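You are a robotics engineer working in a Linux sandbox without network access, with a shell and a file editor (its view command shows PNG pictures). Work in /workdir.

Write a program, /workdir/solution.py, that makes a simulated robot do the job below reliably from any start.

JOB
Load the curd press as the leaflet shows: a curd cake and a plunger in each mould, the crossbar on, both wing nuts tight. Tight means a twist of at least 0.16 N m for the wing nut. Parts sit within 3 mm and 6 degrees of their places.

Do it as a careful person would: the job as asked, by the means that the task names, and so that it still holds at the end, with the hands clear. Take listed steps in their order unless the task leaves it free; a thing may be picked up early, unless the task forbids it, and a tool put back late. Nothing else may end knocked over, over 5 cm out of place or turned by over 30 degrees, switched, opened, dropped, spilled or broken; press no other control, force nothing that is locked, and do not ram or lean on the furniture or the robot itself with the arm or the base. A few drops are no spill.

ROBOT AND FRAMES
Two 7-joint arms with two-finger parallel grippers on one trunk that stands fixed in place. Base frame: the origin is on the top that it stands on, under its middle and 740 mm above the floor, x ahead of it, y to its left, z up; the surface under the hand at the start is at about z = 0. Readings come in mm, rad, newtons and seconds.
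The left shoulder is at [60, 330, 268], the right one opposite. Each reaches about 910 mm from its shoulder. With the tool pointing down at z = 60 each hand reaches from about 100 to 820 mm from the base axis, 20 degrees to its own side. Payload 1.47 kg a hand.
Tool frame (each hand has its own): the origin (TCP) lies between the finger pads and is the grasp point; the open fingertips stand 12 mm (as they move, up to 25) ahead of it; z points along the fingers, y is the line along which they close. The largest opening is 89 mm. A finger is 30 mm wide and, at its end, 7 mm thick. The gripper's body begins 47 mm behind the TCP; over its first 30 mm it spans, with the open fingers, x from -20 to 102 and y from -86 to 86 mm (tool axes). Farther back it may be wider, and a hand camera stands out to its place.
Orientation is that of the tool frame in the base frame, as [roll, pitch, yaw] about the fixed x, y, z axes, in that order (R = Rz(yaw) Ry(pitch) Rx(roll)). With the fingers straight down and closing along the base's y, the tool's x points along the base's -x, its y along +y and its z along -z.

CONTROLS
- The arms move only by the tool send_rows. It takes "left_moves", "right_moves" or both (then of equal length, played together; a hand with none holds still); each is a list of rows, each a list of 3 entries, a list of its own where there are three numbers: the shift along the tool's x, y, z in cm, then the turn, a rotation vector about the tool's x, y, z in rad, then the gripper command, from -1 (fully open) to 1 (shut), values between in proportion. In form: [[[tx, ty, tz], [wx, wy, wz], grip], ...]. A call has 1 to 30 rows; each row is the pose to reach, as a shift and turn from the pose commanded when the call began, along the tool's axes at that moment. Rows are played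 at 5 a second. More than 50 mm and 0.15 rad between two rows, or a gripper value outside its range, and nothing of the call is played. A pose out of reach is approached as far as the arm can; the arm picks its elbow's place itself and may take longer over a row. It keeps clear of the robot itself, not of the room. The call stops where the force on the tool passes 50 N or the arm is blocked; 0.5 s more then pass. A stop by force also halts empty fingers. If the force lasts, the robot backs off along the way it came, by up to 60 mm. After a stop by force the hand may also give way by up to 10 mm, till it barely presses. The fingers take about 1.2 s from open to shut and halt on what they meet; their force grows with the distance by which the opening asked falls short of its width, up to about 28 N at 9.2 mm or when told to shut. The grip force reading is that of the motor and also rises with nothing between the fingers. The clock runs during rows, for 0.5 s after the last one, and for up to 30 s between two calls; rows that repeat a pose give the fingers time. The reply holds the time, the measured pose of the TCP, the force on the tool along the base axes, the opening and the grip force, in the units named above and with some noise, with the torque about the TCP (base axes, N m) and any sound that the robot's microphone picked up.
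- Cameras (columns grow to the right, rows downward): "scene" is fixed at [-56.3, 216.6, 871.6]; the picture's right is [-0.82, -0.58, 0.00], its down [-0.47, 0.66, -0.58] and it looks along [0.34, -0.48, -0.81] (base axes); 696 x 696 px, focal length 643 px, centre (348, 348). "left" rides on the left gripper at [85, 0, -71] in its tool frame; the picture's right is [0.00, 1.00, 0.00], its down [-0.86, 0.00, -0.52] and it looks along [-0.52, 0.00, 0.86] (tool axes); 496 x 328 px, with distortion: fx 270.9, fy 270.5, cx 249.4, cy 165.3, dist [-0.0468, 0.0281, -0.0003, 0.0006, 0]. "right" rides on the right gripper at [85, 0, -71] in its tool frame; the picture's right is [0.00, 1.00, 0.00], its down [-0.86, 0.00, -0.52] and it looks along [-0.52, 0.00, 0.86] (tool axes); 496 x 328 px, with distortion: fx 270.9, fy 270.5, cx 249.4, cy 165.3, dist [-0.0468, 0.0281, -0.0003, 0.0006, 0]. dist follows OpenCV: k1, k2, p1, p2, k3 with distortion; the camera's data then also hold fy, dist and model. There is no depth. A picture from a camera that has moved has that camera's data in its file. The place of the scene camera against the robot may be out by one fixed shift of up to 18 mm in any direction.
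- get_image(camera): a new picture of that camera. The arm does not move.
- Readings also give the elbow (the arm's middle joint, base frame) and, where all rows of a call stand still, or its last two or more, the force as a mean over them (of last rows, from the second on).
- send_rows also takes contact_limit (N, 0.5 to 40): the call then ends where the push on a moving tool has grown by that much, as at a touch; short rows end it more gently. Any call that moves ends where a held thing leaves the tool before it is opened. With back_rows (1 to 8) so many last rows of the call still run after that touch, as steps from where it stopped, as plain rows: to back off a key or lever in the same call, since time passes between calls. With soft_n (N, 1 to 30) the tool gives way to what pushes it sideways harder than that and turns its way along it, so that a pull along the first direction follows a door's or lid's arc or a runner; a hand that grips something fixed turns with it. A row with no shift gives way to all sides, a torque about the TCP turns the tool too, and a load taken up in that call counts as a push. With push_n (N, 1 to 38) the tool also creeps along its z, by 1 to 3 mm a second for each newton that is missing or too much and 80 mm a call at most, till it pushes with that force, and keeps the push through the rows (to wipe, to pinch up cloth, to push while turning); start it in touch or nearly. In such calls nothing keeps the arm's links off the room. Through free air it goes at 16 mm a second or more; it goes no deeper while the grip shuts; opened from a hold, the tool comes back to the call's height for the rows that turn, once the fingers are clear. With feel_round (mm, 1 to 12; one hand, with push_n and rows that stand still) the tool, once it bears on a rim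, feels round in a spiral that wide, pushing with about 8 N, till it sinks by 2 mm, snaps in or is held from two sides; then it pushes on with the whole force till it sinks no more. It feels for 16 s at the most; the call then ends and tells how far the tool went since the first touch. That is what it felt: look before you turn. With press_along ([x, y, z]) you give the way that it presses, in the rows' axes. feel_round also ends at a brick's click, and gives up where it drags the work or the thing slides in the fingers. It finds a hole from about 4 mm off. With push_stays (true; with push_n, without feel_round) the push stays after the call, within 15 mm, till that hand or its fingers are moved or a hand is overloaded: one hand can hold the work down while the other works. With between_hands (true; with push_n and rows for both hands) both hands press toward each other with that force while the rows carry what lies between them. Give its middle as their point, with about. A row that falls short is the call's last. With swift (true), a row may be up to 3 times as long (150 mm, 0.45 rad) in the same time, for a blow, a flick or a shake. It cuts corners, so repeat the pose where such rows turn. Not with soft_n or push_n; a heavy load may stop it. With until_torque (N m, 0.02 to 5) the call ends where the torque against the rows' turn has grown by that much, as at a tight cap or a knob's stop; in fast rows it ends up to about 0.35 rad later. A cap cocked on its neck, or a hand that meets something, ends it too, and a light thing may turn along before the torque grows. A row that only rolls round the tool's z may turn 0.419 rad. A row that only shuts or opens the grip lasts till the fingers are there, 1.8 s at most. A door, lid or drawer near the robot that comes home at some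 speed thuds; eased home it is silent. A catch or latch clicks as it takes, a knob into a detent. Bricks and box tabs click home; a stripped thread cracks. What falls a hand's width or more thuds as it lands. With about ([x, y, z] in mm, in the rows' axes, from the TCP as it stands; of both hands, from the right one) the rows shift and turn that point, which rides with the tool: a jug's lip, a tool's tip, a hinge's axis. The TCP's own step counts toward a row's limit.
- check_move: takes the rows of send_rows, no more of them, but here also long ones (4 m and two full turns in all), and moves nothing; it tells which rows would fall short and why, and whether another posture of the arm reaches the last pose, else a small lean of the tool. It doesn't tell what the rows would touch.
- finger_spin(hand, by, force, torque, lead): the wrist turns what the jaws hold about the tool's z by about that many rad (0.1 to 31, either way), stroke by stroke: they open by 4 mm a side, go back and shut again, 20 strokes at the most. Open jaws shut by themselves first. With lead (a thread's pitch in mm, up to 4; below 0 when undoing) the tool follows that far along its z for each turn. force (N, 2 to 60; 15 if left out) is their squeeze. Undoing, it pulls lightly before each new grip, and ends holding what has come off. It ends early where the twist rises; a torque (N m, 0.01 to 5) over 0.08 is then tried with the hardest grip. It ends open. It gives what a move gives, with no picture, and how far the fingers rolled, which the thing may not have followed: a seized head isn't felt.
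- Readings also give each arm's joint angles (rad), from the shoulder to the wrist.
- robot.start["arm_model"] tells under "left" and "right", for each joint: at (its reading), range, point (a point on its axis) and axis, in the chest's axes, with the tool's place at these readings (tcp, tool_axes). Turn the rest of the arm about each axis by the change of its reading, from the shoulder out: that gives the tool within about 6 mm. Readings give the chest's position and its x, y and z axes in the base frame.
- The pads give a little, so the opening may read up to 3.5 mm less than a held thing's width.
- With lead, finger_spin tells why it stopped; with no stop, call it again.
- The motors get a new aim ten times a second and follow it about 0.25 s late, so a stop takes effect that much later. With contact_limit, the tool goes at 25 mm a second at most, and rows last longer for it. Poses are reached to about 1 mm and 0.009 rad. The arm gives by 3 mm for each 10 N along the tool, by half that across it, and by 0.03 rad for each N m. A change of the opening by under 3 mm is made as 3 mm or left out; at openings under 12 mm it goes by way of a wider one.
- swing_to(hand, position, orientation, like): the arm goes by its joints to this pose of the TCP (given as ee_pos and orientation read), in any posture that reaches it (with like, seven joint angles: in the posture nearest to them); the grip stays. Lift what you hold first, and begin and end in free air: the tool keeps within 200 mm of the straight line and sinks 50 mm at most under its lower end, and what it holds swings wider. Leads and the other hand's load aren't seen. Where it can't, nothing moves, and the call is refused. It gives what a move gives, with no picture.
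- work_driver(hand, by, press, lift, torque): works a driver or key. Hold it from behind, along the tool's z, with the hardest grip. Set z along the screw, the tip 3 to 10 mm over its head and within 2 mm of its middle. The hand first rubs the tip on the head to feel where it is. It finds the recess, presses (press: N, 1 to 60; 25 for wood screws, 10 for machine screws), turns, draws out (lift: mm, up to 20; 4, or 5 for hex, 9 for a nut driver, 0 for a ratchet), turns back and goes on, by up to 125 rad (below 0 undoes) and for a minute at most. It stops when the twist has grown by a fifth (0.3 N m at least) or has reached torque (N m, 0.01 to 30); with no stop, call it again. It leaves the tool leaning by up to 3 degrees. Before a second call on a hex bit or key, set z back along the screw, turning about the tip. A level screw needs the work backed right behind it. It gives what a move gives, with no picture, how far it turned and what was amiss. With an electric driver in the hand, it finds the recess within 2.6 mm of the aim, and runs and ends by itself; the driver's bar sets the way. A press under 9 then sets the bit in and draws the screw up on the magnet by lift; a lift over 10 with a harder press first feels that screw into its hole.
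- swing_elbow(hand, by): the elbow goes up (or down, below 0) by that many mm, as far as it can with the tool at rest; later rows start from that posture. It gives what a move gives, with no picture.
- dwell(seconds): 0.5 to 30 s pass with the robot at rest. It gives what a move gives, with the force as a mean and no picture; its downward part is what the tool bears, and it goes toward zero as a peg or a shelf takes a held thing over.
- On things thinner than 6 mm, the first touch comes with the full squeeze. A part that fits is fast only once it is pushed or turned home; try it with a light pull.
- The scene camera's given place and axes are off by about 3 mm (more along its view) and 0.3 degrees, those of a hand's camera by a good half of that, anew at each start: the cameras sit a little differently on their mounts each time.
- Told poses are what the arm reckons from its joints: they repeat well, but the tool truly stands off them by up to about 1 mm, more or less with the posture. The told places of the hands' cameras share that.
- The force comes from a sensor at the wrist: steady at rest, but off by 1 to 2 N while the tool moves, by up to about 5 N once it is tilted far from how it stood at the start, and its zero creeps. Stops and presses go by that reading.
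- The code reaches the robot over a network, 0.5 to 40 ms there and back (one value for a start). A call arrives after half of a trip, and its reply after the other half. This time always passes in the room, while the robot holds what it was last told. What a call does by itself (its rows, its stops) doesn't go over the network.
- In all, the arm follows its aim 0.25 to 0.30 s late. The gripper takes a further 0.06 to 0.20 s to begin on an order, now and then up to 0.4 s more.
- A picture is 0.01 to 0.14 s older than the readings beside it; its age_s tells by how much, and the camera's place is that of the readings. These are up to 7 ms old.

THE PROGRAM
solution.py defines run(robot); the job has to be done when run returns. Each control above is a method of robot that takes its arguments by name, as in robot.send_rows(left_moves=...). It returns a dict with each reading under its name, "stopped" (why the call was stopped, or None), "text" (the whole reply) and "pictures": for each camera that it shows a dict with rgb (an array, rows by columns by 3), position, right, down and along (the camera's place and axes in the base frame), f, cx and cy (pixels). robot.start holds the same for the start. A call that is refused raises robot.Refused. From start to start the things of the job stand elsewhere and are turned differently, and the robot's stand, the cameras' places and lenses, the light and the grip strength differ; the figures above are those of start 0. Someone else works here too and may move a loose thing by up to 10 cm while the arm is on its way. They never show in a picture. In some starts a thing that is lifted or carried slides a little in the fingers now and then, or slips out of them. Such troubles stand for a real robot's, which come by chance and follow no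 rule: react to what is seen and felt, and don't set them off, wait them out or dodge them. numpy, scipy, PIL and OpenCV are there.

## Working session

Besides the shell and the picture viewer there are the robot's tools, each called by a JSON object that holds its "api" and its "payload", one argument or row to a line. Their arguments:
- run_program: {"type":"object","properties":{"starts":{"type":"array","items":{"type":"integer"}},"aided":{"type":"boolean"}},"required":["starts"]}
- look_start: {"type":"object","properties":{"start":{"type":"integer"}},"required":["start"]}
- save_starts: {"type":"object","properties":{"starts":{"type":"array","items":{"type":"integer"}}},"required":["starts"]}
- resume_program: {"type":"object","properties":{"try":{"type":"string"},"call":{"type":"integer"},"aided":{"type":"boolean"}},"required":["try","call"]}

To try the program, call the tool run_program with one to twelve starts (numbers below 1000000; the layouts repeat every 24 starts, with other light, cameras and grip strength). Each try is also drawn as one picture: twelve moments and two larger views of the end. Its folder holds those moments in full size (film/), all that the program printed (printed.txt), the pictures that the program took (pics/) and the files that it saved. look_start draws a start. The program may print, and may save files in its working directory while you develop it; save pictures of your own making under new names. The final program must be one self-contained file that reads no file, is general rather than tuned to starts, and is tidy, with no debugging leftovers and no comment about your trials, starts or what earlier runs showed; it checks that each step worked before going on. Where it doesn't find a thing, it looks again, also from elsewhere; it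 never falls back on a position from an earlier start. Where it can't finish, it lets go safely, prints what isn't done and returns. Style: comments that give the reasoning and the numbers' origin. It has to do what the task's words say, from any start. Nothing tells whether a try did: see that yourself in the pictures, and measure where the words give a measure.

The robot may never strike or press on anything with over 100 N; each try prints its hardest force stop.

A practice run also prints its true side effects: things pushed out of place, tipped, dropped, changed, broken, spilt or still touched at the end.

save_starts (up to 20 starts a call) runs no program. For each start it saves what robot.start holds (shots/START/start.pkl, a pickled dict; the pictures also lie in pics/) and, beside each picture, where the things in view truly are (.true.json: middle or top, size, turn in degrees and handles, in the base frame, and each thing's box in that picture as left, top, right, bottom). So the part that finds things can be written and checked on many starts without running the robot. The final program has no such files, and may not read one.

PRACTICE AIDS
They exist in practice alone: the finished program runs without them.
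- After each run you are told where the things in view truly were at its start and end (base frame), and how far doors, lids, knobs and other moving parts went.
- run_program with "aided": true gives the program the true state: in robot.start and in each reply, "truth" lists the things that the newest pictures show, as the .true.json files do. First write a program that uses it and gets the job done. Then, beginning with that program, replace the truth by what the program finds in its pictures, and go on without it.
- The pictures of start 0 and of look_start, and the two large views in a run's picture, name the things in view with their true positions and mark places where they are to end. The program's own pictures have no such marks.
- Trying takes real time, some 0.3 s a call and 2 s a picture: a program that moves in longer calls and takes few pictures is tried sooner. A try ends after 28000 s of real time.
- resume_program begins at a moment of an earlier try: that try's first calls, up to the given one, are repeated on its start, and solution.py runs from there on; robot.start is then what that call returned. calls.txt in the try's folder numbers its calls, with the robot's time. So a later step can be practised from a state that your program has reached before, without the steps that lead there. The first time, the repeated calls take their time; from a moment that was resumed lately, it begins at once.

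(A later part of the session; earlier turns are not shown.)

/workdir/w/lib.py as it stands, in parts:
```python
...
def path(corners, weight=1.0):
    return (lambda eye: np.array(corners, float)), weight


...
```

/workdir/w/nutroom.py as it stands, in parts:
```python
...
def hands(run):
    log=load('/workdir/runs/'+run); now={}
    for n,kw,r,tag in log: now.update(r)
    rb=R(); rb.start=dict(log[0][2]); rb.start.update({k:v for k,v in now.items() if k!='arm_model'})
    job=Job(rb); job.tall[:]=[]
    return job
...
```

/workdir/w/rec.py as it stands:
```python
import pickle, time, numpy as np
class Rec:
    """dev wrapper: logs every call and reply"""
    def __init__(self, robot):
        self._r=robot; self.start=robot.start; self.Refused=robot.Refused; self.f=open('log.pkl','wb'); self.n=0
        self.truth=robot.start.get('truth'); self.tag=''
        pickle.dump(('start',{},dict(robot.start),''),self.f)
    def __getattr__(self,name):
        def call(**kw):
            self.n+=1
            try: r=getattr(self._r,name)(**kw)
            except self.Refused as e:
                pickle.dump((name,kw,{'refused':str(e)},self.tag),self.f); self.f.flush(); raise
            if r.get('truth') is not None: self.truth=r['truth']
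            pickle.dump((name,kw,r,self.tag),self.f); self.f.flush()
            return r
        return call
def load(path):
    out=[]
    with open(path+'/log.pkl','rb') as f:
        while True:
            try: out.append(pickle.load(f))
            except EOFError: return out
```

```bash
cd /workdir && sed -n 276,336p src/g_job.py; cat src/f_motion.py
```

```text
        measure_likeliest(thing, pictures, guesses, others)
        return measure(thing, pictures[-1:], (0.5, 0.5, 0.1, 0, 0, 0), others)

    def take(self, thing, hold, poses):
        """From the top of a column, go down to a part and close the fingers on it."""
        hand, kind = self.hand, thing.kind
        handling, pictures, starts = HANDLING[kind], [], []
        back, grasp = inverse(poses[-1]) @ poses[-2], poses[-1]
        # One look from cruising height and one from just above it, as it may have been moved meanwhile.
        for _ in range(2):
            pictures.append(hand.look())
            starts.append(thing.pose)
            if self.see_standing(thing, pictures, starts) < SURE:
                thing.pose = starts[0]
                self.refuted.append(thing.point(0.5))
                raise Missing(f"the {kind} is not where it was")
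            yaw = yaw_of(inverse(thing.pose) @ grasp @ inverse(hold))
            thing.pose = rolled(thing.pose, np.pi * round(yaw / np.pi) if kind in ("bar", "nut") else yaw)
            grasp = thing.pose @ hold
            if hand_gap(between(grasp @ back, grasp, 8), handling.opened, self.obstacles(thing)) < 0:
                raise Trouble(f"the {kind} stands so that this grip has no room")
            hand.go(grasp @ back)
        if hand.line(grasp, 3, contact_limit=5) > 4:
            raise Trouble(f"the fingers met something beside the {kind}")
        (hand.grip_softly if kind == "cake" else hand.grip)(handling.asked)
        if abs(hand.width - handling.width) > 3 or hand.reading("finger_force") < HOLDING_FORCE:
            raise Missing(f"the fingers did not close on the {kind}")
        self.held, self.in_hand = thing, inverse(hand.pose) @ thing.pose
        self.in_hand[1, 3] -= carry(self.in_hand, (0, 0, handling.tips))[1]      # closing has centred it

    def holds(self):
        hand = self.hand
        return abs(hand.width - HANDLING[self.held.kind].width) < 5 and hand.reading("finger_force") > HOLDING_FORCE

    def see_held(self):
        """A picture, and from it how the part now sits in the fingers."""
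        hand, thing, kind = self.hand, Thing(self.held.kind, None), self.held.kind
        picture, tool = hand.look(), hand.pose
        if not self.holds():
            raise Missing(f"the {kind} slipped out")
        if kind == "cake":
            thing.squash = np.array([1, (hand.width + 1) / 50, 1])
        # It may have slid down the fingers or pivoted between them. One picture tells depth and tilt poorly, so it
        # counts as unmoved unless that fits clearly worse; only a cake creeps, and only the bar sags.
        creep, turns = 1.5 if kind == "cake" else 0.2, {"bar": (0, 0.02, 0.01), "nut": (0, 0, 0.05)}.get(kind, (0, 0, 0))
        pose = tool @ self.in_hand
        guesses = [(pose, (1, 0.4, creep, *turns), 0), (raised(pose, -8), (1, 0.4, 6, *turns), 0.05),
                   (pose, (1.5, 0.4, 2, 0, 0.25, turns[2]), 0.1)]
        if measure_likeliest(thing, [picture], guesses, solids_of(self.things(self.held)), tool @ tcp_to_contact(kind)) < 0.3:
            raise Trouble(f"the {kind} sits askew in the fingers")
        self.in_hand = inverse(tool) @ thing.pose
        return picture

    # ---- placing

    def see_place(self, picture, kind, place):
        """The place as this very picture shows it, so that the errors of arm and camera cancel against the part's."""
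        press = Thing("press", self.press.pose)
        beside = [Thing(self.held.kind, picture.tool @ self.in_hand)] if self.held else []
        others = solids_of(self.things(self.press) + beside)
        guesses = [(press.pose, (1.5, 1.5, 0.3, 0, 0, 0.004), 0), (press.pose, (5, 5, 0.3, 0, 0, 0.05), 0.1)]


# ---------------------------------------------------------------- moving an arm

WIDE_OPEN = 89.6      # the opening that the command -1 stands for; it is linear down to 0 at +1
OWN_GAP = 20          # the robot halts a row at about this gap in the sphere model
CRUISE_FLOOR = 170    # between places, hands and loads stay above the press's posts (150 high)
UNSEEN_TOP = 270      # where it hasn't looked, the program takes the room as filled up to the leaflet's height
LOAD_TILT = 0.9       # how far a hand with a load may lean
YAWS = np.radians(np.arange(0, 360, 30))
CAMERA_PLACE = (85, 0, -71)


class Trouble(Exception):
    """A step did not work out; it may be tried again."""


class Missing(Trouble):
    """A thing is not where it was believed to be, so the table has to be looked over anew."""


def between(start, goal, stride):
    """Poses on the straight way to goal, at most stride mm and 0.1 rad apart."""
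    step = inverse(start) @ goal
    rotvec = Rotation.from_matrix(step[:3, :3]).as_rotvec()
    count = int(max(np.linalg.norm(step[:3, 3]) / stride, np.linalg.norm(rotvec) / 0.1)) + 1
    return [start @ frame(step[:3, 3] * k / count, turn(rotvec * k / count)) for k in range(1, count + 1)]


def apart(a, b):
    """How far two poses differ in mm, with a turn counted at 100 mm from its axis."""
    step = inverse(a) @ b
    return max(np.linalg.norm(step[:3, 3]), 100 * Rotation.from_matrix(step[:3, :3]).magnitude())


def effort(a, b, loaded=False):
    """The joint motion between postures; the last joint's counts less, as it only rolls the hand.

    Bending the wrist over to its other side swings the hand up level, which is not done with a load.
    """
    flip = np.where(a[..., 5] * b[..., 5] < 0, np.inf if loaded else 1, 0)
    return np.linalg.norm((a - b) * [1, 1, 1, 1, 1, 1, 0.5], axis=-1) + flip


class Hand:
    """One arm with its gripper and camera. Both hands share the readings and the list of tall obstacles."""

    def __init__(self, robot, side, readings, tall):
        self.robot, self.side, self.readings, self.tall = robot, side, readings, tall
        self.arm, self.other = Arm(side, robot.start), None
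        self.aim, self.opening = self.pose, WIDE_OPEN      # as last commanded
        self.load = np.zeros((0, 4))                       # spheres round what it holds, in tool axes
        self.mount, self.calibrated, self.parked = np.zeros(6), False, False
        self.random = np.random.default_rng(0)

    def call(self, control, **arguments):
        try:
            reply = getattr(self.robot, control)(**arguments)
        except self.robot.Refused as refusal:
            raise Trouble(f"{control} was refused ({refusal})")
        self.readings.update(reply)
        return reply

    def reading(self, name):
        return np.array(self.readings[f"{self.side}_{name}"], float)

    @property
    def pose(self):
        return frame(self.reading("ee_pos"), Rotation.from_euler("xyz", self.reading("orientation")).as_matrix())

    @property
    def joints(self):
        return self.reading("joint angles")

    @property
    def width(self):
        return float(self.reading("gripper_width"))

    @property
    def spheres(self):
        return self.arm.spheres(self.joints)[0]

    def look(self):
        """A picture, once the arm has come to rest: pictures are up to 0.14 s older than the readings."""
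        self.call("dwell", seconds=0.5)
        data = self.call("get_image", camera=self.side)["pictures"][self.side]
        in_view = np.vstack([self.spheres[self.arm.link < 7], self.other.spheres, MAST])
        return Picture(data, self.mount, self.pose, self.width, in_view)

    # ---- rows

    def play(self, poses, **options):
        """Send the poses as rows, and return why the call stopped, if it did."""
        grip = float(np.clip(1 - 2 * self.opening / WIDE_OPEN, -1, 1))
        steps = [inverse(self.aim) @ pose for pose in poses]
        rows = [[(step[:3, 3] / 10).tolist(), Rotation.from_matrix(step[:3, :3]).as_rotvec().tolist(), grip] for step in steps]
        stopped = self.call("send_rows", **{self.side + "_moves": rows}, **options)["stopped"] or ""
        if "row's line" in stopped:      # after a touch the command stays on its line, as far as the tool got
            self.aim = min(between(self.aim, poses[-1], 0.2), key=lambda pose: np.linalg.norm((pose - self.pose)[:3, 3]))
        else:
            self.aim = self.pose if stopped or apart(self.pose, poses[-1]) > 2.5 else poses[-1]
        return stopped

    def line(self, goal, stride=20, **options):
        """Go straight toward goal, by stride mm a row, and return how far short of it the tool ended.

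        The robot also stops where it believes the load lost. With a lightly held cake that is often a false
        alarm, and the next picture tells; so the move goes on.
        """
        for _ in range(8):
            poses = between(self.aim, goal, stride)
            stopped = self.play(poses[:30], **options)
            if "left the tool" not in stopped and (stopped or apart(self.aim, goal) < 1e-3 or apart(self.aim, poses[0]) < 1):
                break
        return apart(self.aim, goal)

    def go(self, goal, stride=20):
        """A straight move through free air, which has to arrive."""
        if self.line(goal, stride) > 2.5:
            raise Trouble(f"the {self.side} hand did not get through to {goal[:3, 3].round()}")

    def rise(self, height):
        """Straight up to that height, or as far as the arm gets."""
        if self.aim[2, 3] < height:
            self.line(raised(self.aim, min(30, height - self.aim[2, 3])), 6)
            self.line(raised(self.aim, height - self.aim[2, 3]))

    def grip(self, opening):
        self.opening = min(opening, WIDE_OPEN)
        if self.play([self.aim]):
            self.play([self.aim])

    def grip_softly(self, opening):
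        """Close on something soft. Fingers that halt on it early go on to hunt for their force, squeezing and letting
        go by turns; so they are opened and closed anew until they stay at rest."""
        wide = self.opening
        for _ in range(12):
            self.opening = opening
            restless, width = self.play([self.aim]) or abs(self.width - opening) > 2, self.width
            for _ in range(3):
                restless = restless or abs(self.call("dwell", seconds=0.5)[self.side + "_gripper_width"] - width) > 0.8
            if not restless:
                return
            self.grip(wide)

    def roll(self, angle, stride, **options):
        """Roll about the tool's z, in the long rows that are allowed for that."""
        return self.play([rolled(self.aim, by) for by in np.linspace(0, angle, int(abs(angle) / stride) + 2)[1:]], **options)

    # ---- swings

    def slack(self, q, cruising=True):
        """By how many mm the postures q beat the wanted gaps; below 0 they don't.

        Unless cruising, the hand and its load are left to the finer check against the things' solids.
        """
        arm = self.arm
        spheres, tools = arm.spheres(q), arm.tool(q)
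        held = np.tile(self.load, (len(tools), 1, 1))
        held[..., :3] = np.einsum("nij,sj->nsi", tools[:, :3, :3], self.load[:, :3]) + tools[:, None, :3, 3]
        outer = np.concatenate([spheres[:, arm.link == 7], held], 1)
        swept = spheres[:, (arm.link >= 3) & (arm.link < 7)]
        gaps = [arm.own_gap(spheres) - OWN_GAP, 500 * (arm.stop_gap(q) - 0.04),
                gap_between(spheres[:, arm.link >= 3], self.other.spheres) - OWN_GAP,
                (spheres[..., 2] - spheres[..., 3])[:, (arm.link == 3) | (arm.link == 4)].min(1) - UNSEEN_TOP - 25]
        if cruising:
            swept = np.concatenate([swept, outer], 1)
            gaps += [gap_between(outer, part) - OWN_GAP for part in (spheres[:, arm.link <= 2], self.other.spheres, MAST)]
        gaps.append((swept[..., 2] - swept[..., 3]).min(1) - CRUISE_FLOOR + (0 if cruising else 30))
        gaps += [(solid.distance(swept[..., :3]) - swept[..., 3]).min(1) - 25 for solid in self.tall]
        if len(self.load):
            gaps.append(200 * (-tools[:, 2, 2] - np.cos(LOAD_TILT)))
        return np.minimum.reduce(gaps)

    def route(self, goal, shunned):
        """Postures that lead to goal by straight lines in joint space: two trees that grow toward each other."""
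        start = self.joints
        least = min(0, self.slack(np.array([start, goal])).min()) - 2
        shunned = [(q, 0.5 * min(1, effort(q, start), effort(q, goal))) for q in shunned]

        def is_clear(a, b):
            q = np.linspace(a, b, int(abs(b - a).max() / 0.06) + 2)
            return (all(effort(q, bad).min() >= room for bad, room in shunned)
                    and self.slack(q[len(q) // 2][None])[0] >= least and self.slack(q).min() >= least)

        if is_clear(start, goal):
            return [start, goal]
        trees = [[[start]], [[goal]]]
        for attempt in range(1500):
            grown, other = trees[attempt % 2], trees[1 - attempt % 2]
            aim = start + self.random.random(7) * (goal - start) + self.random.normal(0, 0.25 + attempt / 1000, 7)
            aim = np.clip(aim, self.arm.low + 0.1, self.arm.high - 0.1)
            branch = min(grown, key=lambda path: np.linalg.norm(path[-1] - aim))
            aim = branch[-1] + (aim - branch[-1]) * min(1, 1.0 / np.linalg.norm(aim - branch[-1]))
            if not is_clear(branch[-1], aim):
                continue
            grown.append(branch + [aim])
            partner = min(other, key=lambda path: np.linalg.norm(path[-1] - aim))
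            if is_clear(aim, partner[-1]):
                path = (grown[-1] + partner[::-1])[::-1 if attempt % 2 else 1]
                corners, at = [start], 0
                while at < len(path) - 1:
                    at = next(i for i in range(len(path) - 1, at, -1) if i == at + 1 or is_clear(path[at], path[i]))
                    corners.append(path[at])
                return corners
        raise Trouble(f"no clear way for the {self.side} arm")

    def hops(self, corners):
        """The route cut into hops over which the tool bows out by 40 mm at most, so that swing_to takes them as they are."""
        for a, b in itertools.pairwise(corners):
            first, middle, last = self.arm.tool(np.linspace(a, b, 3))[:, :3, 3]
            count = max(abs(b - a).max() / 1.2, np.sqrt(np.linalg.norm(middle - (first + last) / 2) / 40))
            yield from np.linspace(a, b, int(count) + 2)[1:]

    def hop(self, q):
        """One swing_to; False if the robot refuses it."""
        pose = self.arm.tool(q)[0]
        for _ in range(5):
            try:
                stopped = self.call("swing_to", hand=self.side, position=pose[:3, 3].tolist(), like=q.tolist(),
                                    orientation=Rotation.from_matrix(pose[:3, :3]).as_euler("xyz").tolist())["stopped"]
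            except Trouble:      # it may stand too near itself for a swing: rows can still lead out of that
                self.line(between(self.aim, pose, 25)[0])
                return False
            self.aim = self.pose if stopped else pose
            if not stopped:
                return True
            if "left the tool" not in stopped:
                break
        raise Trouble(f"the {self.side} arm was {stopped}")

    def swing(self, goal):
        """Take the arm to the posture goal; round a posture that the robot refuses it tries another route."""
        self.parked, shunned = False, []
        for _ in range(6):
            refused = next((q for q in self.hops(self.route(goal, shunned)) if not self.hop(q)), None)
            if refused is None:
                return
            shunned.append(refused)
        raise Trouble(f"the {self.side} arm finds no way")

    def ways(self, poses):
        """The postures at poses[0] from which rows get through all of poses, with a cost for tight ones."""
        arm = self.arm
        q = arm.postures(poses[-1], 0.12)
        if len(q):
            q = q[self.slack(q, len(poses) == 1) >= 0]
        if not len(q):
            return q, np.zeros(0)
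        path, arrived = arm.follow(q, poses[::-1])
        slack = np.minimum.reduce([self.slack(postures, False) for postures in path] + [self.slack(path[-1])])
        room = np.min([arm.own_gap(arm.spheres(postures)) for postures in path[[0, -1]]], 0) - OWN_GAP
        cost = np.maximum(0, 25 - room) / 8 + 8 * np.maximum(0, 0.3 - arm.stop_gap(path).min(0))
        return path[-1][arrived & (slack >= 0)], cost[arrived & (slack >= 0)]

    def choices(self, columns):
        """For columns of poses, each with a cost of its own: all their ways as postures, costs and column numbers."""
        found = [(np.zeros((0, 7)), np.zeros(0), np.zeros(0, int))]
        for number, (poses, own_cost) in enumerate(columns):
            q, cost = self.ways(poses)
            found.append((q, cost + own_cost, np.full(len(q), number)))
        return [np.concatenate(part) for part in zip(*found)]

    def reach(self, columns):
        """Swing to the top of the column that is the easiest to get through, and return that column's poses."""
        q, cost, number = self.choices(columns)
        cost = cost + effort(q, self.joints, len(self.load))
        if not np.isfinite(cost).any():
            raise Trouble(f"the {self.side} arm has no room there")
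        self.swing(q[cost.argmin()])
        return columns[number[cost.argmin()]][0]

    def park(self):
        """Out to its own side and high up, where the arm hides nothing and is in nobody's way."""
        if not self.parked:
            place = self.arm.shoulder + (110, np.copysign(310, self.arm.shoulder[1]), 150)
            self.reach([([pointing_down(place, yaw)], 0) for yaw in YAWS[::3]])
            self.parked = True
```

```bash
cd /workdir && cat src/d_sight.py src/e_search.py; cat solution.py w/res.py w/devrun.py w/stub.py w/build.py
```

```text
# ---------------------------------------------------------------- measuring things in pictures

class Picture:
    """One picture of a hand camera. mount corrects the camera's told place and is shared by all its pictures."""

    def __init__(self, data, mount, tool, opening, spheres):
        self.data, self.mount, self.tool = data, mount, tool
        self.told = frame(data["position"], Rotation.from_matrix(np.c_[data["right"], data["down"], data["along"]]).as_matrix())
        self.colour = cv2.GaussianBlur(np.asarray(data["rgb"], np.float32), (0, 0), 0.6)
        # Slopes as a share of the local brightness, so that an edge counts the same in light and in shade.
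        level = cv2.GaussianBlur(self.colour.mean(2), (0, 0), 3)[..., None] + 25
        self.slope = [cv2.Scharr(self.colour, cv2.CV_32F, *order, scale=1 / 32) / level for order in ((1, 0), (0, 1))]
        self.clear = self.mask(opening, spheres)

    @property
    def camera(self):
        return self.told @ frame(self.mount[:3], turn(self.mount[3:]))

    @property
    def eye(self):
        return self.camera[:3, 3]

    def project(self, points, camera=None):
        local = carry(inverse(self.camera if camera is None else camera), points)
        flat = np.clip(local[..., :2] / np.maximum(local[..., 2:], 1), -3, 3)
        square = (flat ** 2).sum(-1, keepdims=True)
        k1, k2, p1, p2, _ = self.data["dist"]
        bent = flat * (1 + k1 * square + k2 * square ** 2 + 2 * (flat @ (p2, p1))[..., None]) + square * (p2, p1)
        return bent * (self.data["f"], self.data["fy"]) + (self.data["cx"], self.data["cy"])

    def mask(self, opening, spheres):
        """1 where the picture shows the room, 0 on the fingers, the arms and the picture's border."""
        clear = np.ones(self.colour.shape[:2], np.uint8)
        for part in finger_parts(opening):
            cv2.fillConvexPoly(clear, cv2.convexHull(np.int32(self.project(carry(self.tool, part)))), 0)
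        for *centre, radius in spheres:
            way = centre - self.eye
            if way @ self.camera[:3, 2] > 0.5 * np.linalg.norm(way) > 0.6 * radius:
                across = unit(np.cross(way, self.camera[:3, 0]))
                rim = centre + radius * (turn(np.outer(np.arange(12) * np.pi / 6, unit(way))) @ across)
                cv2.fillConvexPoly(clear, cv2.convexHull(np.int32(self.project(rim))), 0)
        return np.float32(cv2.erode(clear, np.ones((7, 7), np.uint8), borderValue=0))

    def shows(self, points):
        return ndimage.map_coordinates(self.clear, self.project(points).T[::-1], order=1) > 0.99


def sample(image, pixels):
    return cv2.remap(image, np.float32(pixels), None, cv2.INTER_LINEAR)


def nudged(pose, by):
    return pose @ frame(by[:3], turn(by[3:]))


FAINT_EDGE = 0.03     # a slope per pixel, as a share of the brightness, that stands well out of the grain
PROFILE_STEP = 0.5    # pixels


class Trace:
    """A thing's outline laid on one picture, with the strength of edges to either side of each of its points."""

    def __init__(self, thing, picture, others, reach):
        self.picture, eye = picture, picture.eye
        scale = np.linalg.norm(thing.pose[:3, 3] - eye) / picture.data["f"]
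        outline = thing.outline(eye, 3 * scale)
        points = carry(thing.pose, outline[:, :3])
        seen = picture.shows(points) & ~hidden(points, eye, others)
        outline, points = outline[seen], points[seen]
        self.points, self.weight = outline[:, :3], outline[:, 6]
        if not len(points):
            return
        self.pixels = picture.project(points)
        way = unit(picture.project(carry(thing.pose, outline[:, :3] + 0.1 * outline[:, 3:6])) - self.pixels)
        self.normal = way[:, ::-1] * (1, -1)
        self.offsets = np.arange(-int(reach / scale) - 4, int(reach / scale) + 4.1, PROFILE_STEP)
        spots = self.pixels[:, None] + self.offsets[:, None] * self.normal[:, None]
        slope = np.stack([sum(sample(image, spots + k * way[:, None]) for k in (-1, 0, 1)) / 3 for image in picture.slope], -1)
        across, along = (np.sqrt((np.einsum("nscd,nd->nsc", slope, v) ** 2).mean(-1)) for v in (self.normal, way))
        # Only a peak of the slope that runs with the outline is an edge; a parabola gives its place.
        before, after = np.roll(across, 1, 1), np.roll(across, -1, 1)
        peak = (across > before) & (across >= after) & (sample(picture.clear, spots) > 0.99)
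        peak[:, [0, -1]] = False
        self.strength = peak * np.tanh(np.maximum(across - 1.5 * along, 0) / FAINT_EDGE) ** 2
        self.steepness = across
        self.place = self.offsets + PROFILE_STEP * peak * (after - before) / (2 * (2 * across - before - after) + 1e-9)

    def shift(self, pose, mount_by=np.zeros(6)):
        """How far each point moves along its normal with the thing at pose."""
        pixels = self.picture.project(carry(pose, self.points), nudged(self.picture.camera, mount_by))
        return ((pixels - self.pixels) * self.normal).sum(1)

    def support(self, shifts, blur):
        """For rows of shifts, the weighted sum of edge strength that the outline then lies on."""
        kernel = np.exp(-0.5 * ((self.offsets[:, None] - self.offsets) / blur) ** 2)
        spread = np.tanh(1.5 * self.strength @ kernel)
        column = np.clip(np.rint((shifts - self.offsets[0]) / PROFILE_STEP), 0, len(self.offsets) - 1).astype(int)
        return spread[np.arange(len(self.points)), column] @ self.weight

    def match(self, shift, blur):
        """The offset to the likeliest edge for each point, and the trust in it."""
        off = self.place - shift[:, None]
        trust = self.strength * np.exp(-0.5 * (off / blur) ** 2)
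        best = (trust * np.sqrt(self.steepness)).argmax(1)[:, None]
        return np.take_along_axis(off, best, 1)[:, 0], np.take_along_axis(trust, best, 1)[:, 0]


def measure(thing, pictures, spread, others=(), about=None, mount_spread=(0,) * 6):
    """Moves thing.pose to where its outline lies on the pictures' edges, and returns the share of it that does.

    spread is how far off the pose may be: shifts along, then turns round the axes of about (by default upright,
    at its top). With mount_spread the camera's mount is corrected as well; that takes pictures from several sides.
    """
    spread = np.r_[spread, mount_spread]
    about = frame(thing.point(1)) if about is None else about
    offset = inverse(about) @ thing.pose
    size = max(abs(x) + max(shape[:4]) for x, shape in SOLIDS[thing.kind])
    random, found, share, whole = np.random.default_rng(0), np.zeros(12), 0, 0
    for reach, widths in ((2 * max(spread[:3]) + size * max(spread[3:6]), (1, 0.4, 0.16)), (1.5, ())):
        traces = [trace for trace in (Trace(thing, p, others, reach) for p in pictures) if len(trace.points) > 8]
        if not traces:
            return 0
        # The unknowns count in units of their spread, so their prior is the unit matrix.
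        slopes = [np.transpose([trace.shift(nudged(about, (found * spread + by)[:6]) @ offset, by[6:])
                                for by in np.diag(spread) / 100]) * 100 for trace in traces]
        step = np.zeros(12)
        for width in widths:
            tries = step + width * random.normal(size=(600, 12)) * (spread > 0) * (np.arange(600) > 0)[:, None]
            scores = sum(trace.support(tries @ slope.T, 0.7 + 0.3 * width * np.sqrt((slope ** 2).sum(1).mean()))
                         for trace, slope in zip(traces, slopes))
            step = tries[(scores / (scores.max() + 1e-9) - 0.005 * (tries ** 2).sum(1)).argmax()]
        slope, weight = np.vstack(slopes), np.concatenate([trace.weight for trace in traces])
        for blur in (2, 1.5, 1.2, 1, 0.8, 0.8):
            off, trust = np.hstack([trace.match(s @ step, blur) for trace, s in zip(traces, slopes)])
            pull = slope.T * (trust * weight)
            step = step + np.linalg.solve(pull @ slope + np.eye(12), pull @ off - found - step)
        whole = max(whole, weight.sum())      # a pose must not gain by hiding its faint edges
        found, share = found + step, trust @ weight / whole
        thing.pose = nudged(about, (found * spread)[:6]) @ offset
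        pictures[0].mount += (step * spread)[6:]
    return share


def measure_likeliest(thing, pictures, guesses, others, about=None):
    """Measure from each guess (pose, spread, doubt), and keep the fit whose share less its doubt is the best."""
    fits = []
    for pose, spread, doubt in guesses:
        thing.pose = pose
        share = measure(thing, pictures, spread, others, about)
        fits.append((share - doubt, share, thing.pose))
    _, share, thing.pose = max(fits, key=lambda fit: fit[0])
    return share


# ---------------------------------------------------------------- finding things

CELL = 2                              # the maps' grid, about one pixel of a picture taken from the survey height
MAP_X, MAP_Y = np.arange(20, 660, CELL), np.arange(-780, 780, CELL)     # what the hands reach in front of the trunk
BEARINGS = 12                         # classes of edge direction
# log(red / blue) of each thing's faces, with room for the cameras' colour casts: wood is warm, the table is below 0.
WARMTH = {"press": (-0.05, 1.2), "bar": (0.33, 0.9), "plunger": (0.42, 1.2), "mould": (0.03, 0.55),
          "cake": (-0.05, 0.3), "nut": (-0.05, 0.45), "leaflet": (0, 0.5)}
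LEAFLET_AT_REST = frame((0, 0, 133), turn_about(1, -np.pi / 3))         # its face leans back by 30 degrees


class Overhead:
    """The pictures laid on level planes: an edge at a plane's height falls on the same cells in all of them."""

    def __init__(self, pictures):
        self.pictures, self.planes = pictures, {}

    def plane(self, z):
        """For each bearing, a map of how surely an edge runs that way at the height z."""
        if z not in self.planes:
            grid = np.stack(np.meshgrid(MAP_X[1::4] + CELL / 2, MAP_Y[1::4] + CELL / 2, [z], indexing="ij"), -1)[:, :, 0]
            edges, seen = 0, 0.3
            for picture in self.pictures:
                pixels = cv2.resize(np.float32(picture.project(grid)), None, fx=4, fy=4)
                flat, clear = sample(picture.colour, pixels), sample(picture.clear, pixels)
                slope = cv2.Scharr(flat, -1, 0, 1, scale=1 / 32) + 1j * cv2.Scharr(flat, -1, 1, 0, scale=1 / 32)
                # Squaring doubles the slope's angle, so that it doesn't matter which side is the brighter.
                square = -(slope ** 2).mean(2) / (cv2.GaussianBlur(flat.mean(2), (0, 0), 3) + 25) ** 2
                size = abs(square) + 1e-9
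                edges, seen = edges + clear * np.tanh(np.sqrt(size) / FAINT_EDGE) ** 2 * square / size, seen + clear
            ways = np.exp(-2j * np.pi * np.arange(BEARINGS) / BEARINGS).astype(np.complex64)
            self.planes[z] = [np.pad((edges / seen * way).real, 130) for way in ways]
        return self.planes[z]

    def score(self, outline, pose):
        """The mean edge strength under an outline's level edges, with pose's origin put on each cell in turn."""
        points, ways = carry(pose, outline[:, :3]), outline[:, 3:6] @ pose[:3, :3].T
        use = (abs(ways[:, 2]) < 0.4) & (points[:, 2] < 100)
        cells = np.rint(points[use] / (CELL, CELL, 10)).astype(int)
        bearings = np.rint(np.arctan2(ways[use, 1], ways[use, 0]) / np.pi * BEARINGS).astype(int) % BEARINGS
        total = np.zeros((len(MAP_X), len(MAP_Y)), np.float32)
        for (i, j, k), bearing in zip(cells + (130, 130, 0), bearings):
            total += self.plane(10 * k)[bearing][i:i + len(MAP_X), j:j + len(MAP_Y)]
        return total / len(cells)

    def guesses(self, kind, rest, floors, yaws):
        """The poses at which the outline scores best, each with its score."""
        size = max(abs(x) + max(shape[:2]) for x, shape in SOLIDS[kind])
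        outline = Thing(kind, rest).outline(np.array([1, 0, 3000]), size / 7)
        poses = [standing((0, 0, floor), yaw) @ rest for floor in floors for yaw in yaws]
        best, which = np.zeros((len(MAP_X), len(MAP_Y)), np.float32), np.zeros((len(MAP_X), len(MAP_Y)), np.int16)
        for index, pose in enumerate(poses):
            score = self.score(outline, pose)
            np.putmask(which, score > best, index)
            np.maximum(best, score, out=best)
        peaks = np.argwhere((best == ndimage.maximum_filter(best, 11)) & (best > 0.4 * best.max() + 0.02))
        peaks = sorted(peaks, key=lambda cell: -best[tuple(cell)])[:150]
        return [(best[i, j], frame((MAP_X[i], MAP_Y[j], 0)) @ poses[which[i, j]]) for i, j in peaks]


@functools.lru_cache
def body_points(kind):
    """Points spread through a thing's body, in its own frame."""
    size = max(abs(x) + max(shape[:4]) for x, shape in SOLIDS[kind])
    points = np.random.default_rng(0).uniform(-size, size, (40000, 3))
    depth = np.min([solid.distance(points) for solid in Thing(kind, np.eye(4)).solids()], 0)
    return points[(depth < -1) & (points[:, 2] > -15)][:200]


def colour_share(thing, pictures, others):
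    """How much of the thing has its kind's colour in the pictures."""
    points, (low, high), fits = carry(thing.pose, body_points(thing.kind)), WARMTH[thing.kind], []
    for picture in pictures:
        seen = picture.shows(points) & ~hidden(points, picture.eye, others)
        colour = sample(picture.colour, picture.project(points)[None])[0][seen] + 4
        warmth = np.log(colour[:, 0] / colour[:, 2])
        fits.append(np.clip(np.minimum(warmth - low, high - warmth) / 0.12 + 1, 0, 1))
    return np.concatenate(fits).sum() / (len(np.concatenate(fits)) + 10)


def overlaps(thing, others):
    """Whether it stands in the room that one of the others takes up, their hollows included."""
    def inside(a, b):
        solids = [Solid(b.pose @ frame((x, 0, 0)), *shape[:5]) for x, shape in SOLIDS[b.kind]]
        return np.mean(np.min([solid.distance(carry(a.pose, body_points(a.kind))) for solid in solids], 0) < 0) > 0.15
    return any(inside(thing, other) or inside(other, thing) for other in others)


def search(view, kind, known, fixtures):
    """Things of a kind apart from the known ones, the likeliest first, each with a mark from 0 to 1."""
    rest = LEAFLET_AT_REST if kind == "leaflet" else np.eye(4)
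    floors = (0,) if kind in ("press", "leaflet") else (0, 10, 20)
    # The yaw's step moves a thing's ends by 5 mm, an edge's width on the maps; half a turn changes nothing.
    count = {"press": 80, "bar": 76, "leaflet": 132, "nut": 14}.get(kind, 1)
    others, rough, found = solids_of(known) + fixtures, [], []
    for score, pose in view.guesses(kind, rest, floors, np.linspace(-np.pi / 2, np.pi / 2, count, endpoint=False)):
        thing = Thing(kind, pose)
        if not overlaps(thing, known) and least_gap(thing.point(0.5)[None], [np.eye(4)], fixtures) > 8:
            rough.append((score * colour_share(thing, view.pictures, others), thing))
    for _, thing in sorted(rough, key=lambda pair: -pair[0])[:8]:
        share = measure(thing, view.pictures, SEARCH_SPREAD[kind], others)
        if not overlaps(thing, known + [other for _, other in found]):
            found.append((share * colour_share(thing, view.pictures, others), thing))
    return sorted(found, key=lambda pair: -pair[0])


SEARCH_SPREAD = {"press": (3, 3, 0, 0, 0, 0.02), "leaflet": (4, 15, 2, 0, 0.02, 0.02), "bar": (3, 3, 5, 0.02, 0.02, 0.02),
                 "mould": (3, 3, 4, 0.15, 0.15, 0), "cake": (3, 3, 4, 0.15, 0.15, 0), "plunger": (3, 3, 4, 0.1, 0.1, 0),
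                 "nut": (2, 2, 4, 0.03, 0.03, 0.15)}
import sys; sys.path.insert(0,'/workdir/w')
from devrun import *
from res import restore
def main(job):
    p=job.hand.pose[:3,3]; pl=job.hand.other.pose[:3,3]
    run,done,side=('036_start3',9,'left') if pl[2]<260 else ('036_start9',8,'right') if p[1]>-352 and p[0]<240 else ('036_start6',8,'right') if p[0]<240 else ('036_start5',9,'right')
    restore(job,run,done,side); job.done=done-1
    job.tighten(job.placed[-1],STEPS[done-1][1])
def run(robot): go(robot,main)
import sys,re; sys.path.insert(0,'/workdir/w')
from lib import *
def restore(job,run,done,side='right'):
    L=[l for l in open(f'/workdir/runs/{run}/dev.txt')]
    l=[l for l in L if 'mount' in l][1]
    if job.hand.side!=side: job.hand=job.hand.other
    job.hand.mount[:]=np.array(l.split('mount')[1].strip(' []\n').split(),float)/[1,1,1,1e3,1e3,1e3]; job.hand.calibrated=True; job.hand.other.parked=True
    xy=np.array(re.search(r'sh[\d.]+ \[(.*?)\]',l).group(1).split(),float); y=float(re.search(r' y(-?[\d.]+) ',l).group(1))
    job.press=Thing('press',standing(xy,np.radians(y))); job.placed=[job.seated(k,p,yaw_of(job.press.pose)) for k,p in STEPS[:done]]
    job.hand.opening=job.hand.width; job.tall[:]=[]
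import sys,time; sys.path.insert(0,'/workdir/w')
import lib
from lib import *
from rec import Rec
np.set_printoptions(precision=1,suppress=True,linewidth=200)
KIND={'base':'press','mould':'mould','cake':'cake','plunger':'plunger','crossbar':'bar','nut':'nut'}
def go(robot,main=None,verbose=True):
    robot=Rec(robot); t0=time.time(); log=open('dev.txt','w')
    job=Job(robot)
    def say(*a): print(f"[{robot.n} {job.hand.readings['clock']:.0f}s r{time.time()-t0:.0f}]",*a,file=log,flush=True)
    m0,ml0=lib.measure,lib.measure_likeliest
    def report(who,thing,pictures,sh,p0):
        s=f"{who} {thing.kind} n{len(pictures)} sh{sh:.2f} {thing.pose[:3,3]} d{(thing.pose-p0)[:3,3]} t{np.degrees(tilt_of(thing.pose)):.1f} y{np.degrees(yaw_of(thing.pose)):.1f}"
        if robot.truth:
            c=thing.point(.5) if thing.kind!='press' else thing.pose[:3,3]+[0,0,75]
            T=[t for t in robot.truth if KIND.get(t['name'].split()[-1])==thing.kind]
            if T: t=min(T,key=lambda t:np.linalg.norm(c-t['centre'])); s+=f" | err{c-t['centre']} t{t['tilt']} y{t['yaw']}"
        if who=='calibrate': s+=f" mount {pictures[0].mount*[1,1,1,1e3,1e3,1e3]}"
        if who=='see_held': s+=f" w{job.hand.width} inhand{(inverse(job.hand.pose)@thing.pose)[:3,3]}"
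        say(s.replace('see_','').replace('[ ','[').replace('  ',' '))
    def measure(thing,pictures,spread,others=(),about=None,mount_spread=(0,)*6):
        who=sys._getframe(1).f_code.co_name; p0=thing.pose.copy()
        sh=m0(thing,pictures,spread,others,about,mount_spread)
        if who not in('search','measure_likeliest'): report(who,thing,pictures,sh,p0)
        return sh
    def measure_likeliest(thing,pictures,guesses,others,about=None):
        who=sys._getframe(1).f_code.co_name
        sh=ml0(thing,pictures,guesses,others,about)
        if who!='see_standing': report(who,thing,pictures,sh,guesses[0][0])
        return sh
    lib.measure,lib.measure_likeliest=measure,measure_likeliest
    def wrapm(cls,name,after=None):
        f=getattr(cls,name)
        def g(self,*a,**k):
            old=robot.tag
            if cls is Job: robot.tag=name+(' '+a[0] if a and isinstance(a[0],str) else '')
            try: r=f(self,*a,**k)
            except Trouble as e: say(name,'TROUBLE',e); raise
            finally: robot.tag=old
            if after: after(self,r,*a,**k)
            return r
        setattr(cls,name,g)
    wrapm(Job,'survey',lambda s,r:say('survey',[(t.kind,t.pose[:3,3].round().tolist(),round(np.degrees(tilt_of(t.pose)))) for t in s.things()]))
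    wrapm(Job,'plan',lambda s,r,*a:say('plan',a,s.hand.side,r[0].pose[:3,3],'hold',r[1][:3,3],'yaw',round(np.degrees(yaw_of(r[3][-1]))),r[2]))
    for n in ('fetch','put','centre_cake','tighten','clear_hand','put_back','look_at_place','stand_up'):
        if hasattr(Job,n): wrapm(Job,n,lambda s,r,*a,n=n:say(n,'ok',r))
    wrapm(Job,'calibrate')
    wrapm(Job,'twist',lambda s,r,*a:say('twist',f"{np.degrees(yaw_of(s.hand.pose)):.0f}",r,s.hand.width,s.hand.reading('contact_force')))
    def ln(s,r,goal,*a,**k):
        if k or r>1: say('line',k,f'short {r:.1f}',s.pose[:3,3],'goal',goal[:3,3],'F',s.reading('contact_force'),(s.readings['stopped'] or '')[:70])
    wrapm(Hand,'line',ln)
    def cl(s,r,c,**k):
        ex=[l for l in r['text'].split('\n') if l.startswith(('heard','stops so'))]
        if ex or 'left the' in (r['stopped'] or ''): say('EVENT',robot.tag,c,ex,(r['stopped'] or '')[:80],s.pose[:3,3],s.width)
    wrapm(Hand,'call',cl)
    wrapm(Hand,'grip_softly',lambda s,r,*a:say('softly',s.width,s.reading('finger_force')))
    (main or Job.work)(job); say('end'); print('clock',job.hand.readings['clock'],'real',round(time.time()-t0))
import sys; sys.path.insert(0,'/workdir/w')
from devrun import go
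def run(robot): go(robot)
import glob,sys
src=''.join(open(f).read() for f in sorted(glob.glob('/workdir/src/*.py')))
open('/workdir/w/lib.py','w').write(src)
if len(sys.argv)>1 and sys.argv[1]=='final': open('/workdir/solution.py','w').write(src)
```

```bash
cd /workdir && awk '/# ---- tightening/,/# ---- mishaps/' src_036/g_job.py; cat w/nr2.py w/nutroom.py; cat w/raw.py; ls runs shots | tr '\n' ' '
```

```text
    # ---- tightening

    def reach_nut(self, nut):
        """Take an open hand above a nut, in a posture that leaves the wrist half a turn and a bit clockwise."""
        for hand in (self.hand, self.hand.other):
            self.use(hand)
            found = []
            for yaw in YAWS:
                low = pointing_down((*nut.pose[:2, 3], HUB_GRIP), yaw)
                q, cost = hand.ways([raised(low, 55), low])
                if len(q) and least_gap(HAND_SKIN, [rolled(low, angle) for angle in YAWS[:7]], self.obstacles(nut)) > 10:
                    rolls = hand.arm.follow(q, [low])[0][0] + np.linspace(-0.1, np.pi + 0.2, 12)[:, None, None] * hand.arm.roll
                    slack = hand.slack(rolls.reshape(-1, 7), False).reshape(12, -1).min(0)
                    cost = cost + effort(q, hand.joints) + np.maximum(0, 20 - slack) / 4 + self.failures * hand.random.random()
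                    found += [(c, posture, low) for c, posture in zip(cost[slack >= 0], q[slack >= 0])]
            if found:
                _, posture, low = min(found, key=lambda way: way[0])
                self.calibrate()
                hand.grip(HANDLING["nut"].opened)
                hand.swing(posture)
                return low
        raise Trouble("no hand has room to turn the wing nut")

    def see_nut(self, nut, place):
        """A picture, and from it the turn and height of a nut on its post."""
        picture = self.hand.look()
        guesses = [(standing(carry(self.press.pose, place) + 4 * UP, yaw), (1, 1, 3, 0, 0, 0.3), 0) for yaw in YAWS[:6]]
        if measure_likeliest(nut, [picture], guesses, solids_of(self.things(nut))) < SURE:
            raise Trouble("the wing nut is not to be seen on its post")
        return picture

    def twist(self, pose):
        """Turn to pose, and return the mean torque with which the nut then holds against the hand."""
        self.hand.play([pose] * 5)
        return self.hand.reading("moment")[2]

    def tighten(self, nut, place):
        """Run a nut down by half turns and then tighten it by feel.

        The fingers take it by the hub, so that their edges drive the wings: a grip on the wings' tips cams out.
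        """
        low = self.reach_nut(nut)
        hand = self.hand
        low[:2, 3] = self.see_place(self.see_nut(nut, place), "nut", place)[:2, 3]
        angle = (yaw_of(low) - yaw_of(nut.pose)) % np.pi
        hand.go(raised(rolled(low, angle), 55))
        if hand.line(rolled(low, angle), 4, contact_limit=5) > 3:
            raise Trouble("the fingers met something beside the wing nut")
        zero, firm = self.twist(hand.aim), 0
        for _ in range(20):      # 12 half turns bring it down from the thread's start
            free = hand.reading("contact_force")
            hand.grip(0)
            if not 13 < hand.width < 21:
                raise Trouble("the fingers did not close on the wing nut's hub")
            stopped = hand.roll(np.pi - angle, until_torque=0.1)
            angle = wrap(yaw_of(low) - yaw_of(hand.aim) - np.pi / 2) + np.pi / 2
            # The arm gives by 0.15 mm for each N: the post's push tells where its middle is.
            low[:2, 3] += 0.15 * (hand.reading("contact_force") - free)[:2]
            # Once it has come down, the torque grows by about 0.04 N m for each of these steps.
            while stopped and angle < np.pi + 0.1:
                angle += 0.06
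                torque = self.twist(rolled(low, angle)) - zero
                # A torque that is enough but grows no more would mean that the press turns along.
                firm += torque > TWIST - 0.06
                if firm > 8 or torque > TWIST and self.twist(rolled(low, angle)) - zero > TWIST - 0.04:
                    hand.grip(HANDLING["nut"].opened)
                    hand.rise(HUB_GRIP + 50)
                    self.see_nut(nut, place)
                    if nut.pose[2, 3] > place[2] + 3.5:
                        raise Trouble("the wing nut is stuck above the bar")
                    return
            hand.grip(HANDLING["nut"].opened)
            hand.go(rolled(low, angle))
            hand.roll(-np.pi)
            angle -= np.pi
        raise Trouble("the wing nut does not get tight")

    # ---- mishaps
from nutroom import *
from res import restore
import time
for run,side,done in (('036_start6','right',8),('036_start9','right',8),('036_start10','right',8),('036_start8','right',9),('036_start3','left',9),('036_start5','right',8),('036_start0','right',8),('036_start0','right',9)):
  for shift in (0,-10):
    job=hands(run); restore(job,run,done,side); h=job.hand; job.use=lambda hand:setattr(job,'hand',hand)
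    job.move_press(frame(shift*unit((job.placed[-1].pose[:3,3]-h.arm.shoulder)*(1,1,0)))@job.press.pose)
    got=[]
    for x in (h,h.other): x.grip=lambda o:None; x.swing=got.append; x.calibrated=True
    t=time.time()
    try: low=job.reach_nut(job.placed[-1]); print(run,done,'dist',np.hypot(*(job.placed[-1].pose[:3,3]-h.arm.shoulder)[:2]).round(),job.hand.side,low[:3,3],'lean',tilt_of(low).round(2),'yaw',np.degrees(yaw_of(low)).round(),got[0],round(time.time()-t,1))
    except Trouble as e: print(run,shift,e)
import sys; sys.path.insert(0,'/workdir/w')
from lib import *
from rec import load
np.set_printoptions(precision=2,suppress=True,linewidth=200)
class R: 
    Refused=Exception
def hands(run):
    log=load('/workdir/runs/'+run); now={}
    for n,kw,r,tag in log: now.update(r)
    rb=R(); rb.start=dict(log[0][2]); rb.start.update({k:v for k,v in now.items() if k!='arm_model'})
    job=Job(rb); job.tall[:]=[]
    return job
if __name__=='__main__':
  for run,side,post in (('036_start6','right',(198,-361)),('036_start9','right',(197,-343)),('036_start10','right',(214,-347)),('036_start8','right',(208,-347)),('036_start3','left',(113,200))):
    job=hands(run); hand=job.hand if side=='right' else job.hand.other; arm=hand.arm
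    away=np.arctan2(post[1]-arm.shoulder[1],post[0]-arm.shoulder[0]); print(run,'dist',np.hypot(*(post-arm.shoulder[:2])))
    for d in range(-120,121,20):
        low=pointing_down((*post,HUB_GRIP),away+np.radians(d)); q=arm.postures(low,0.05); q=q[arm.stop_gap(q)>0.04]
        if not len(q): print(d,'none'); continue
        sp=arm.spheres(q); L=arm.link
        g=np.array([gap_between(sp[:,L==7],sp[:,L<=2]),gap_between(sp[:,L==6],sp[:,L<=2]),gap_between(sp[:,L==4],sp[:,L==0]),gap_between(sp[:,L==7],sp[:,L==3]),gap_between(sp[:,L>=3],MAST)])
        s=hand.slack(q,False); i=s.argmax()
        print(d,len(q),'slack',s[i].round(1),g[:,i].round(),q[i])
import sys; sys.path.insert(0,'/workdir/w')
from rec import load
import numpy as np
run,a,b=sys.argv[1],int(sys.argv[2]),int(sys.argv[3]); side=sys.argv[4] if len(sys.argv)>4 else 'right'
for i,(n,kw,r,tag) in enumerate(load('/workdir/runs/'+run)):
    if a<=i<=b:
        if 'refused' in r: print(i,n,'REFUSED',r['refused'][:150]); continue
        if n in('get_image',): print(i,n,[(t['name'].split()[-1],t['centre'],t['yaw'],t['tilt']) for t in (r.get('truth') or []) if t['name'].split()[-1] in (sys.argv[5].split(',') if len(sys.argv)>5 else ('base','nut'))]); continue
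        o=r.get(side+'_orientation'); rows=kw.get(side+'_moves')
        print(i,n[:5],len(rows) if rows else '',r.get(side+'_ee_pos'),o and round(np.degrees(o[2]),1),'w',r.get(side+'_gripper_width'),'F',r.get(side+'_contact_force'),'M',r.get(side+'_moment'),(r.get('stopped') or '')[:70])
runs: 003_start13 004_start0 005_start24 006_start0 007_start1 008_start9 009_start1 009_start16 009_start7 010_start1 011_start1 012_start1 013_start1 014_start1 015_start1 016_start1 017_start1 018_start1 019_start1 020_start1 021_start1 022_start1 023_start1 024_start1 025_start1 026_start1 027_start0 027_start10 027_start11 027_start12 027_start13 027_start2 027_start3 027_start39 027_start4 027_start5 027_start6 027_start8 028_start1 029_start1 029_start13 029_start7 030_start1 031_start1 032_start1 033_start0 033_start10 033_start11 033_start14 033_start17 033_start2 033_start3 033_start4 033_start5 033_start6 033_start8 033_start9 034_start2 035_start5 036_start0 036_start10 036_start11 036_start17 036_start20 036_start3 036_start4 036_start5 036_start6 036_start8 036_start9 037_start9 038_start9  shots: 0 1 10 11 12 13 14 16 17 18 19 2 20 21 22 23 3 4 5 6 7 8 9 
```

```bash
cd /workdir/w && sed -i 's/HUB_GRIP/167/' nutroom.py && python3 nutroom.py | sed -n '15,28p;57,70p'; python3 - <<'E'
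import sys; sys.path.insert(0,'/workdir/w')
from nutroom import *
job=hands('036_start9'); print(job.hand.arm.low,job.hand.arm.high)
E
grep -n HUB_GRIP ../src_036/g_job.py | head -2; grep -h "check_move" ../runs/*/calls.txt | wc -l
```

```text
036_start9 dist 137.81451302384664
-120 192 slack -1.2 [ 19.  50. 243. 160. 301.] [ 1.02 -0.83 -0.62  2.79  2.65 -1.13 -0.15]
-100 199 slack -16.0 [  4.  51. 248. 173. 316.] [ 0.86 -0.75 -0.55  2.77  2.73 -1.08 -0.65]
-80 191 slack -16.0 [  4.  50. 243. 171. 111.] [ 1.92  0.84 -2.52  2.79 -2.64 -1.14 -2.65]
-60 191 slack -1.2 [ 19.  50. 243. 175. 111.] [ 1.92  0.84 -2.52  2.79 -2.64 -1.14 -3.  ]
-40 190 slack 16.3 [ 36.  54. 256. 188. 289.] [ 0.31 -0.59 -0.25  2.74  2.98 -0.99 -2.15]
-20 190 slack 5.9 [ 26.  54. 256. 193. 289.] [ 0.31 -0.59 -0.25  2.74  2.98 -0.99 -2.5 ]
0 200 slack 1.8 [ 22.  55. 257. 193. 278.] [ 0.24 -0.58 -0.2   2.74  3.01 -0.98 -2.9 ]
20 190 slack 6.4 [ 26.  55. 257. 194. 185.] [ 2.7   0.59 -2.93  2.74 -3.   -0.98  2.55]
40 190 slack 16.2 [ 36.  54. 256. 188. 177.] [ 2.63  0.6  -2.89  2.74 -2.97 -0.99  2.15]
60 190 slack -1.2 [ 19.  50. 243. 176. 301.] [ 1.03 -0.84 -0.62  2.79  2.65 -1.14  3.  ]
80 190 slack -16.0 [  4.  51. 245. 173. 308.] [ 0.98 -0.81 -0.6   2.79  2.67 -1.12  2.6 ]
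100 197 slack -16.0 [  4.  51. 245. 170. 113.] [ 1.98  0.81 -2.54  2.79 -2.67 -1.12  0.55]
120 192 slack -1.2 [ 19.  50. 243. 159. 111.] [ 1.92  0.84 -2.52  2.79 -2.65 -1.14  0.15]
036_start3 dist 140.2584043827677
-120 187 slack 1.0 [ 21.  53. 248. 170. 139.] [-2.97  0.77 -2.56  2.77 -2.7  -1.09  0.25]
-100 192 slack -13.6 [  6.  53. 250. 176. 144.] [-2.86  0.72 -2.61  2.76 -2.75 -1.06  0.7 ]
-80 184 slack -13.6 [  6.  52. 242. 170. 120.] [ 2.37 -0.87 -0.65  2.79  2.61 -1.16  2.7 ]
-60 184 slack 1.0 [ 21.  53. 245. 180. 109.] [ 2.27 -0.81 -0.61  2.78  2.66 -1.12  2.95]
-40 184 slack 18.6 [ 39.  56. 257. 189. 115.] [-2.37  0.58 -2.89  2.74 -2.98 -0.98  2.15]
-20 184 slack 8.2 [ 28.  56. 257. 194. 135.] [-2.36  0.58 -2.89  2.74 -2.98 -0.98  2.5 ]
0 194 slack 4.1 [ 24.  57. 258. 194. 144.] [-2.29  0.57 -2.93  2.73 -3.   -0.98  2.9 ]
20 184 slack 8.1 [ 28.  56. 257. 194. 116.] [ 1.6  -0.59 -0.26  2.74  2.97 -0.98 -2.5 ]
40 183 slack 18.5 [ 38.  56. 257. 189. 116.] [ 1.6  -0.59 -0.26  2.74  2.97 -0.98 -2.15]
60 186 slack 1.0 [ 21.  53. 247. 182. 139.] [-2.98  0.78 -2.56  2.77 -2.69 -1.1  -2.9 ]
80 183 slack -13.6 [  6.  53. 249. 177. 157.] [-2.93  0.75 -2.58  2.77 -2.72 -1.08 -2.5 ]
100 191 slack -13.6 [  6.  53. 244. 169. 124.] [ 2.31 -0.83 -0.63  2.79  2.64 -1.13 -0.5 ]
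120 185 slack 1.0 [ 21.  53. 246. 165. 122.] [ 2.26 -0.8  -0.61  2.78  2.67 -1.11 -0.2 ]
[-3.05 -2.02 -3.05 -0.05 -3.05 -1.66 -3.05] [3.05 2.06 3.05 3.16 3.05 3.11 3.05]
35:HUB_GRIP = 138 + 4 + fingertip(17)      # the TCP's height with the fingertips round a nut's hub, 4 mm over the bar
447:                low = pointing_down((*nut.pose[:2, 3], HUB_GRIP), yaw)
66
```

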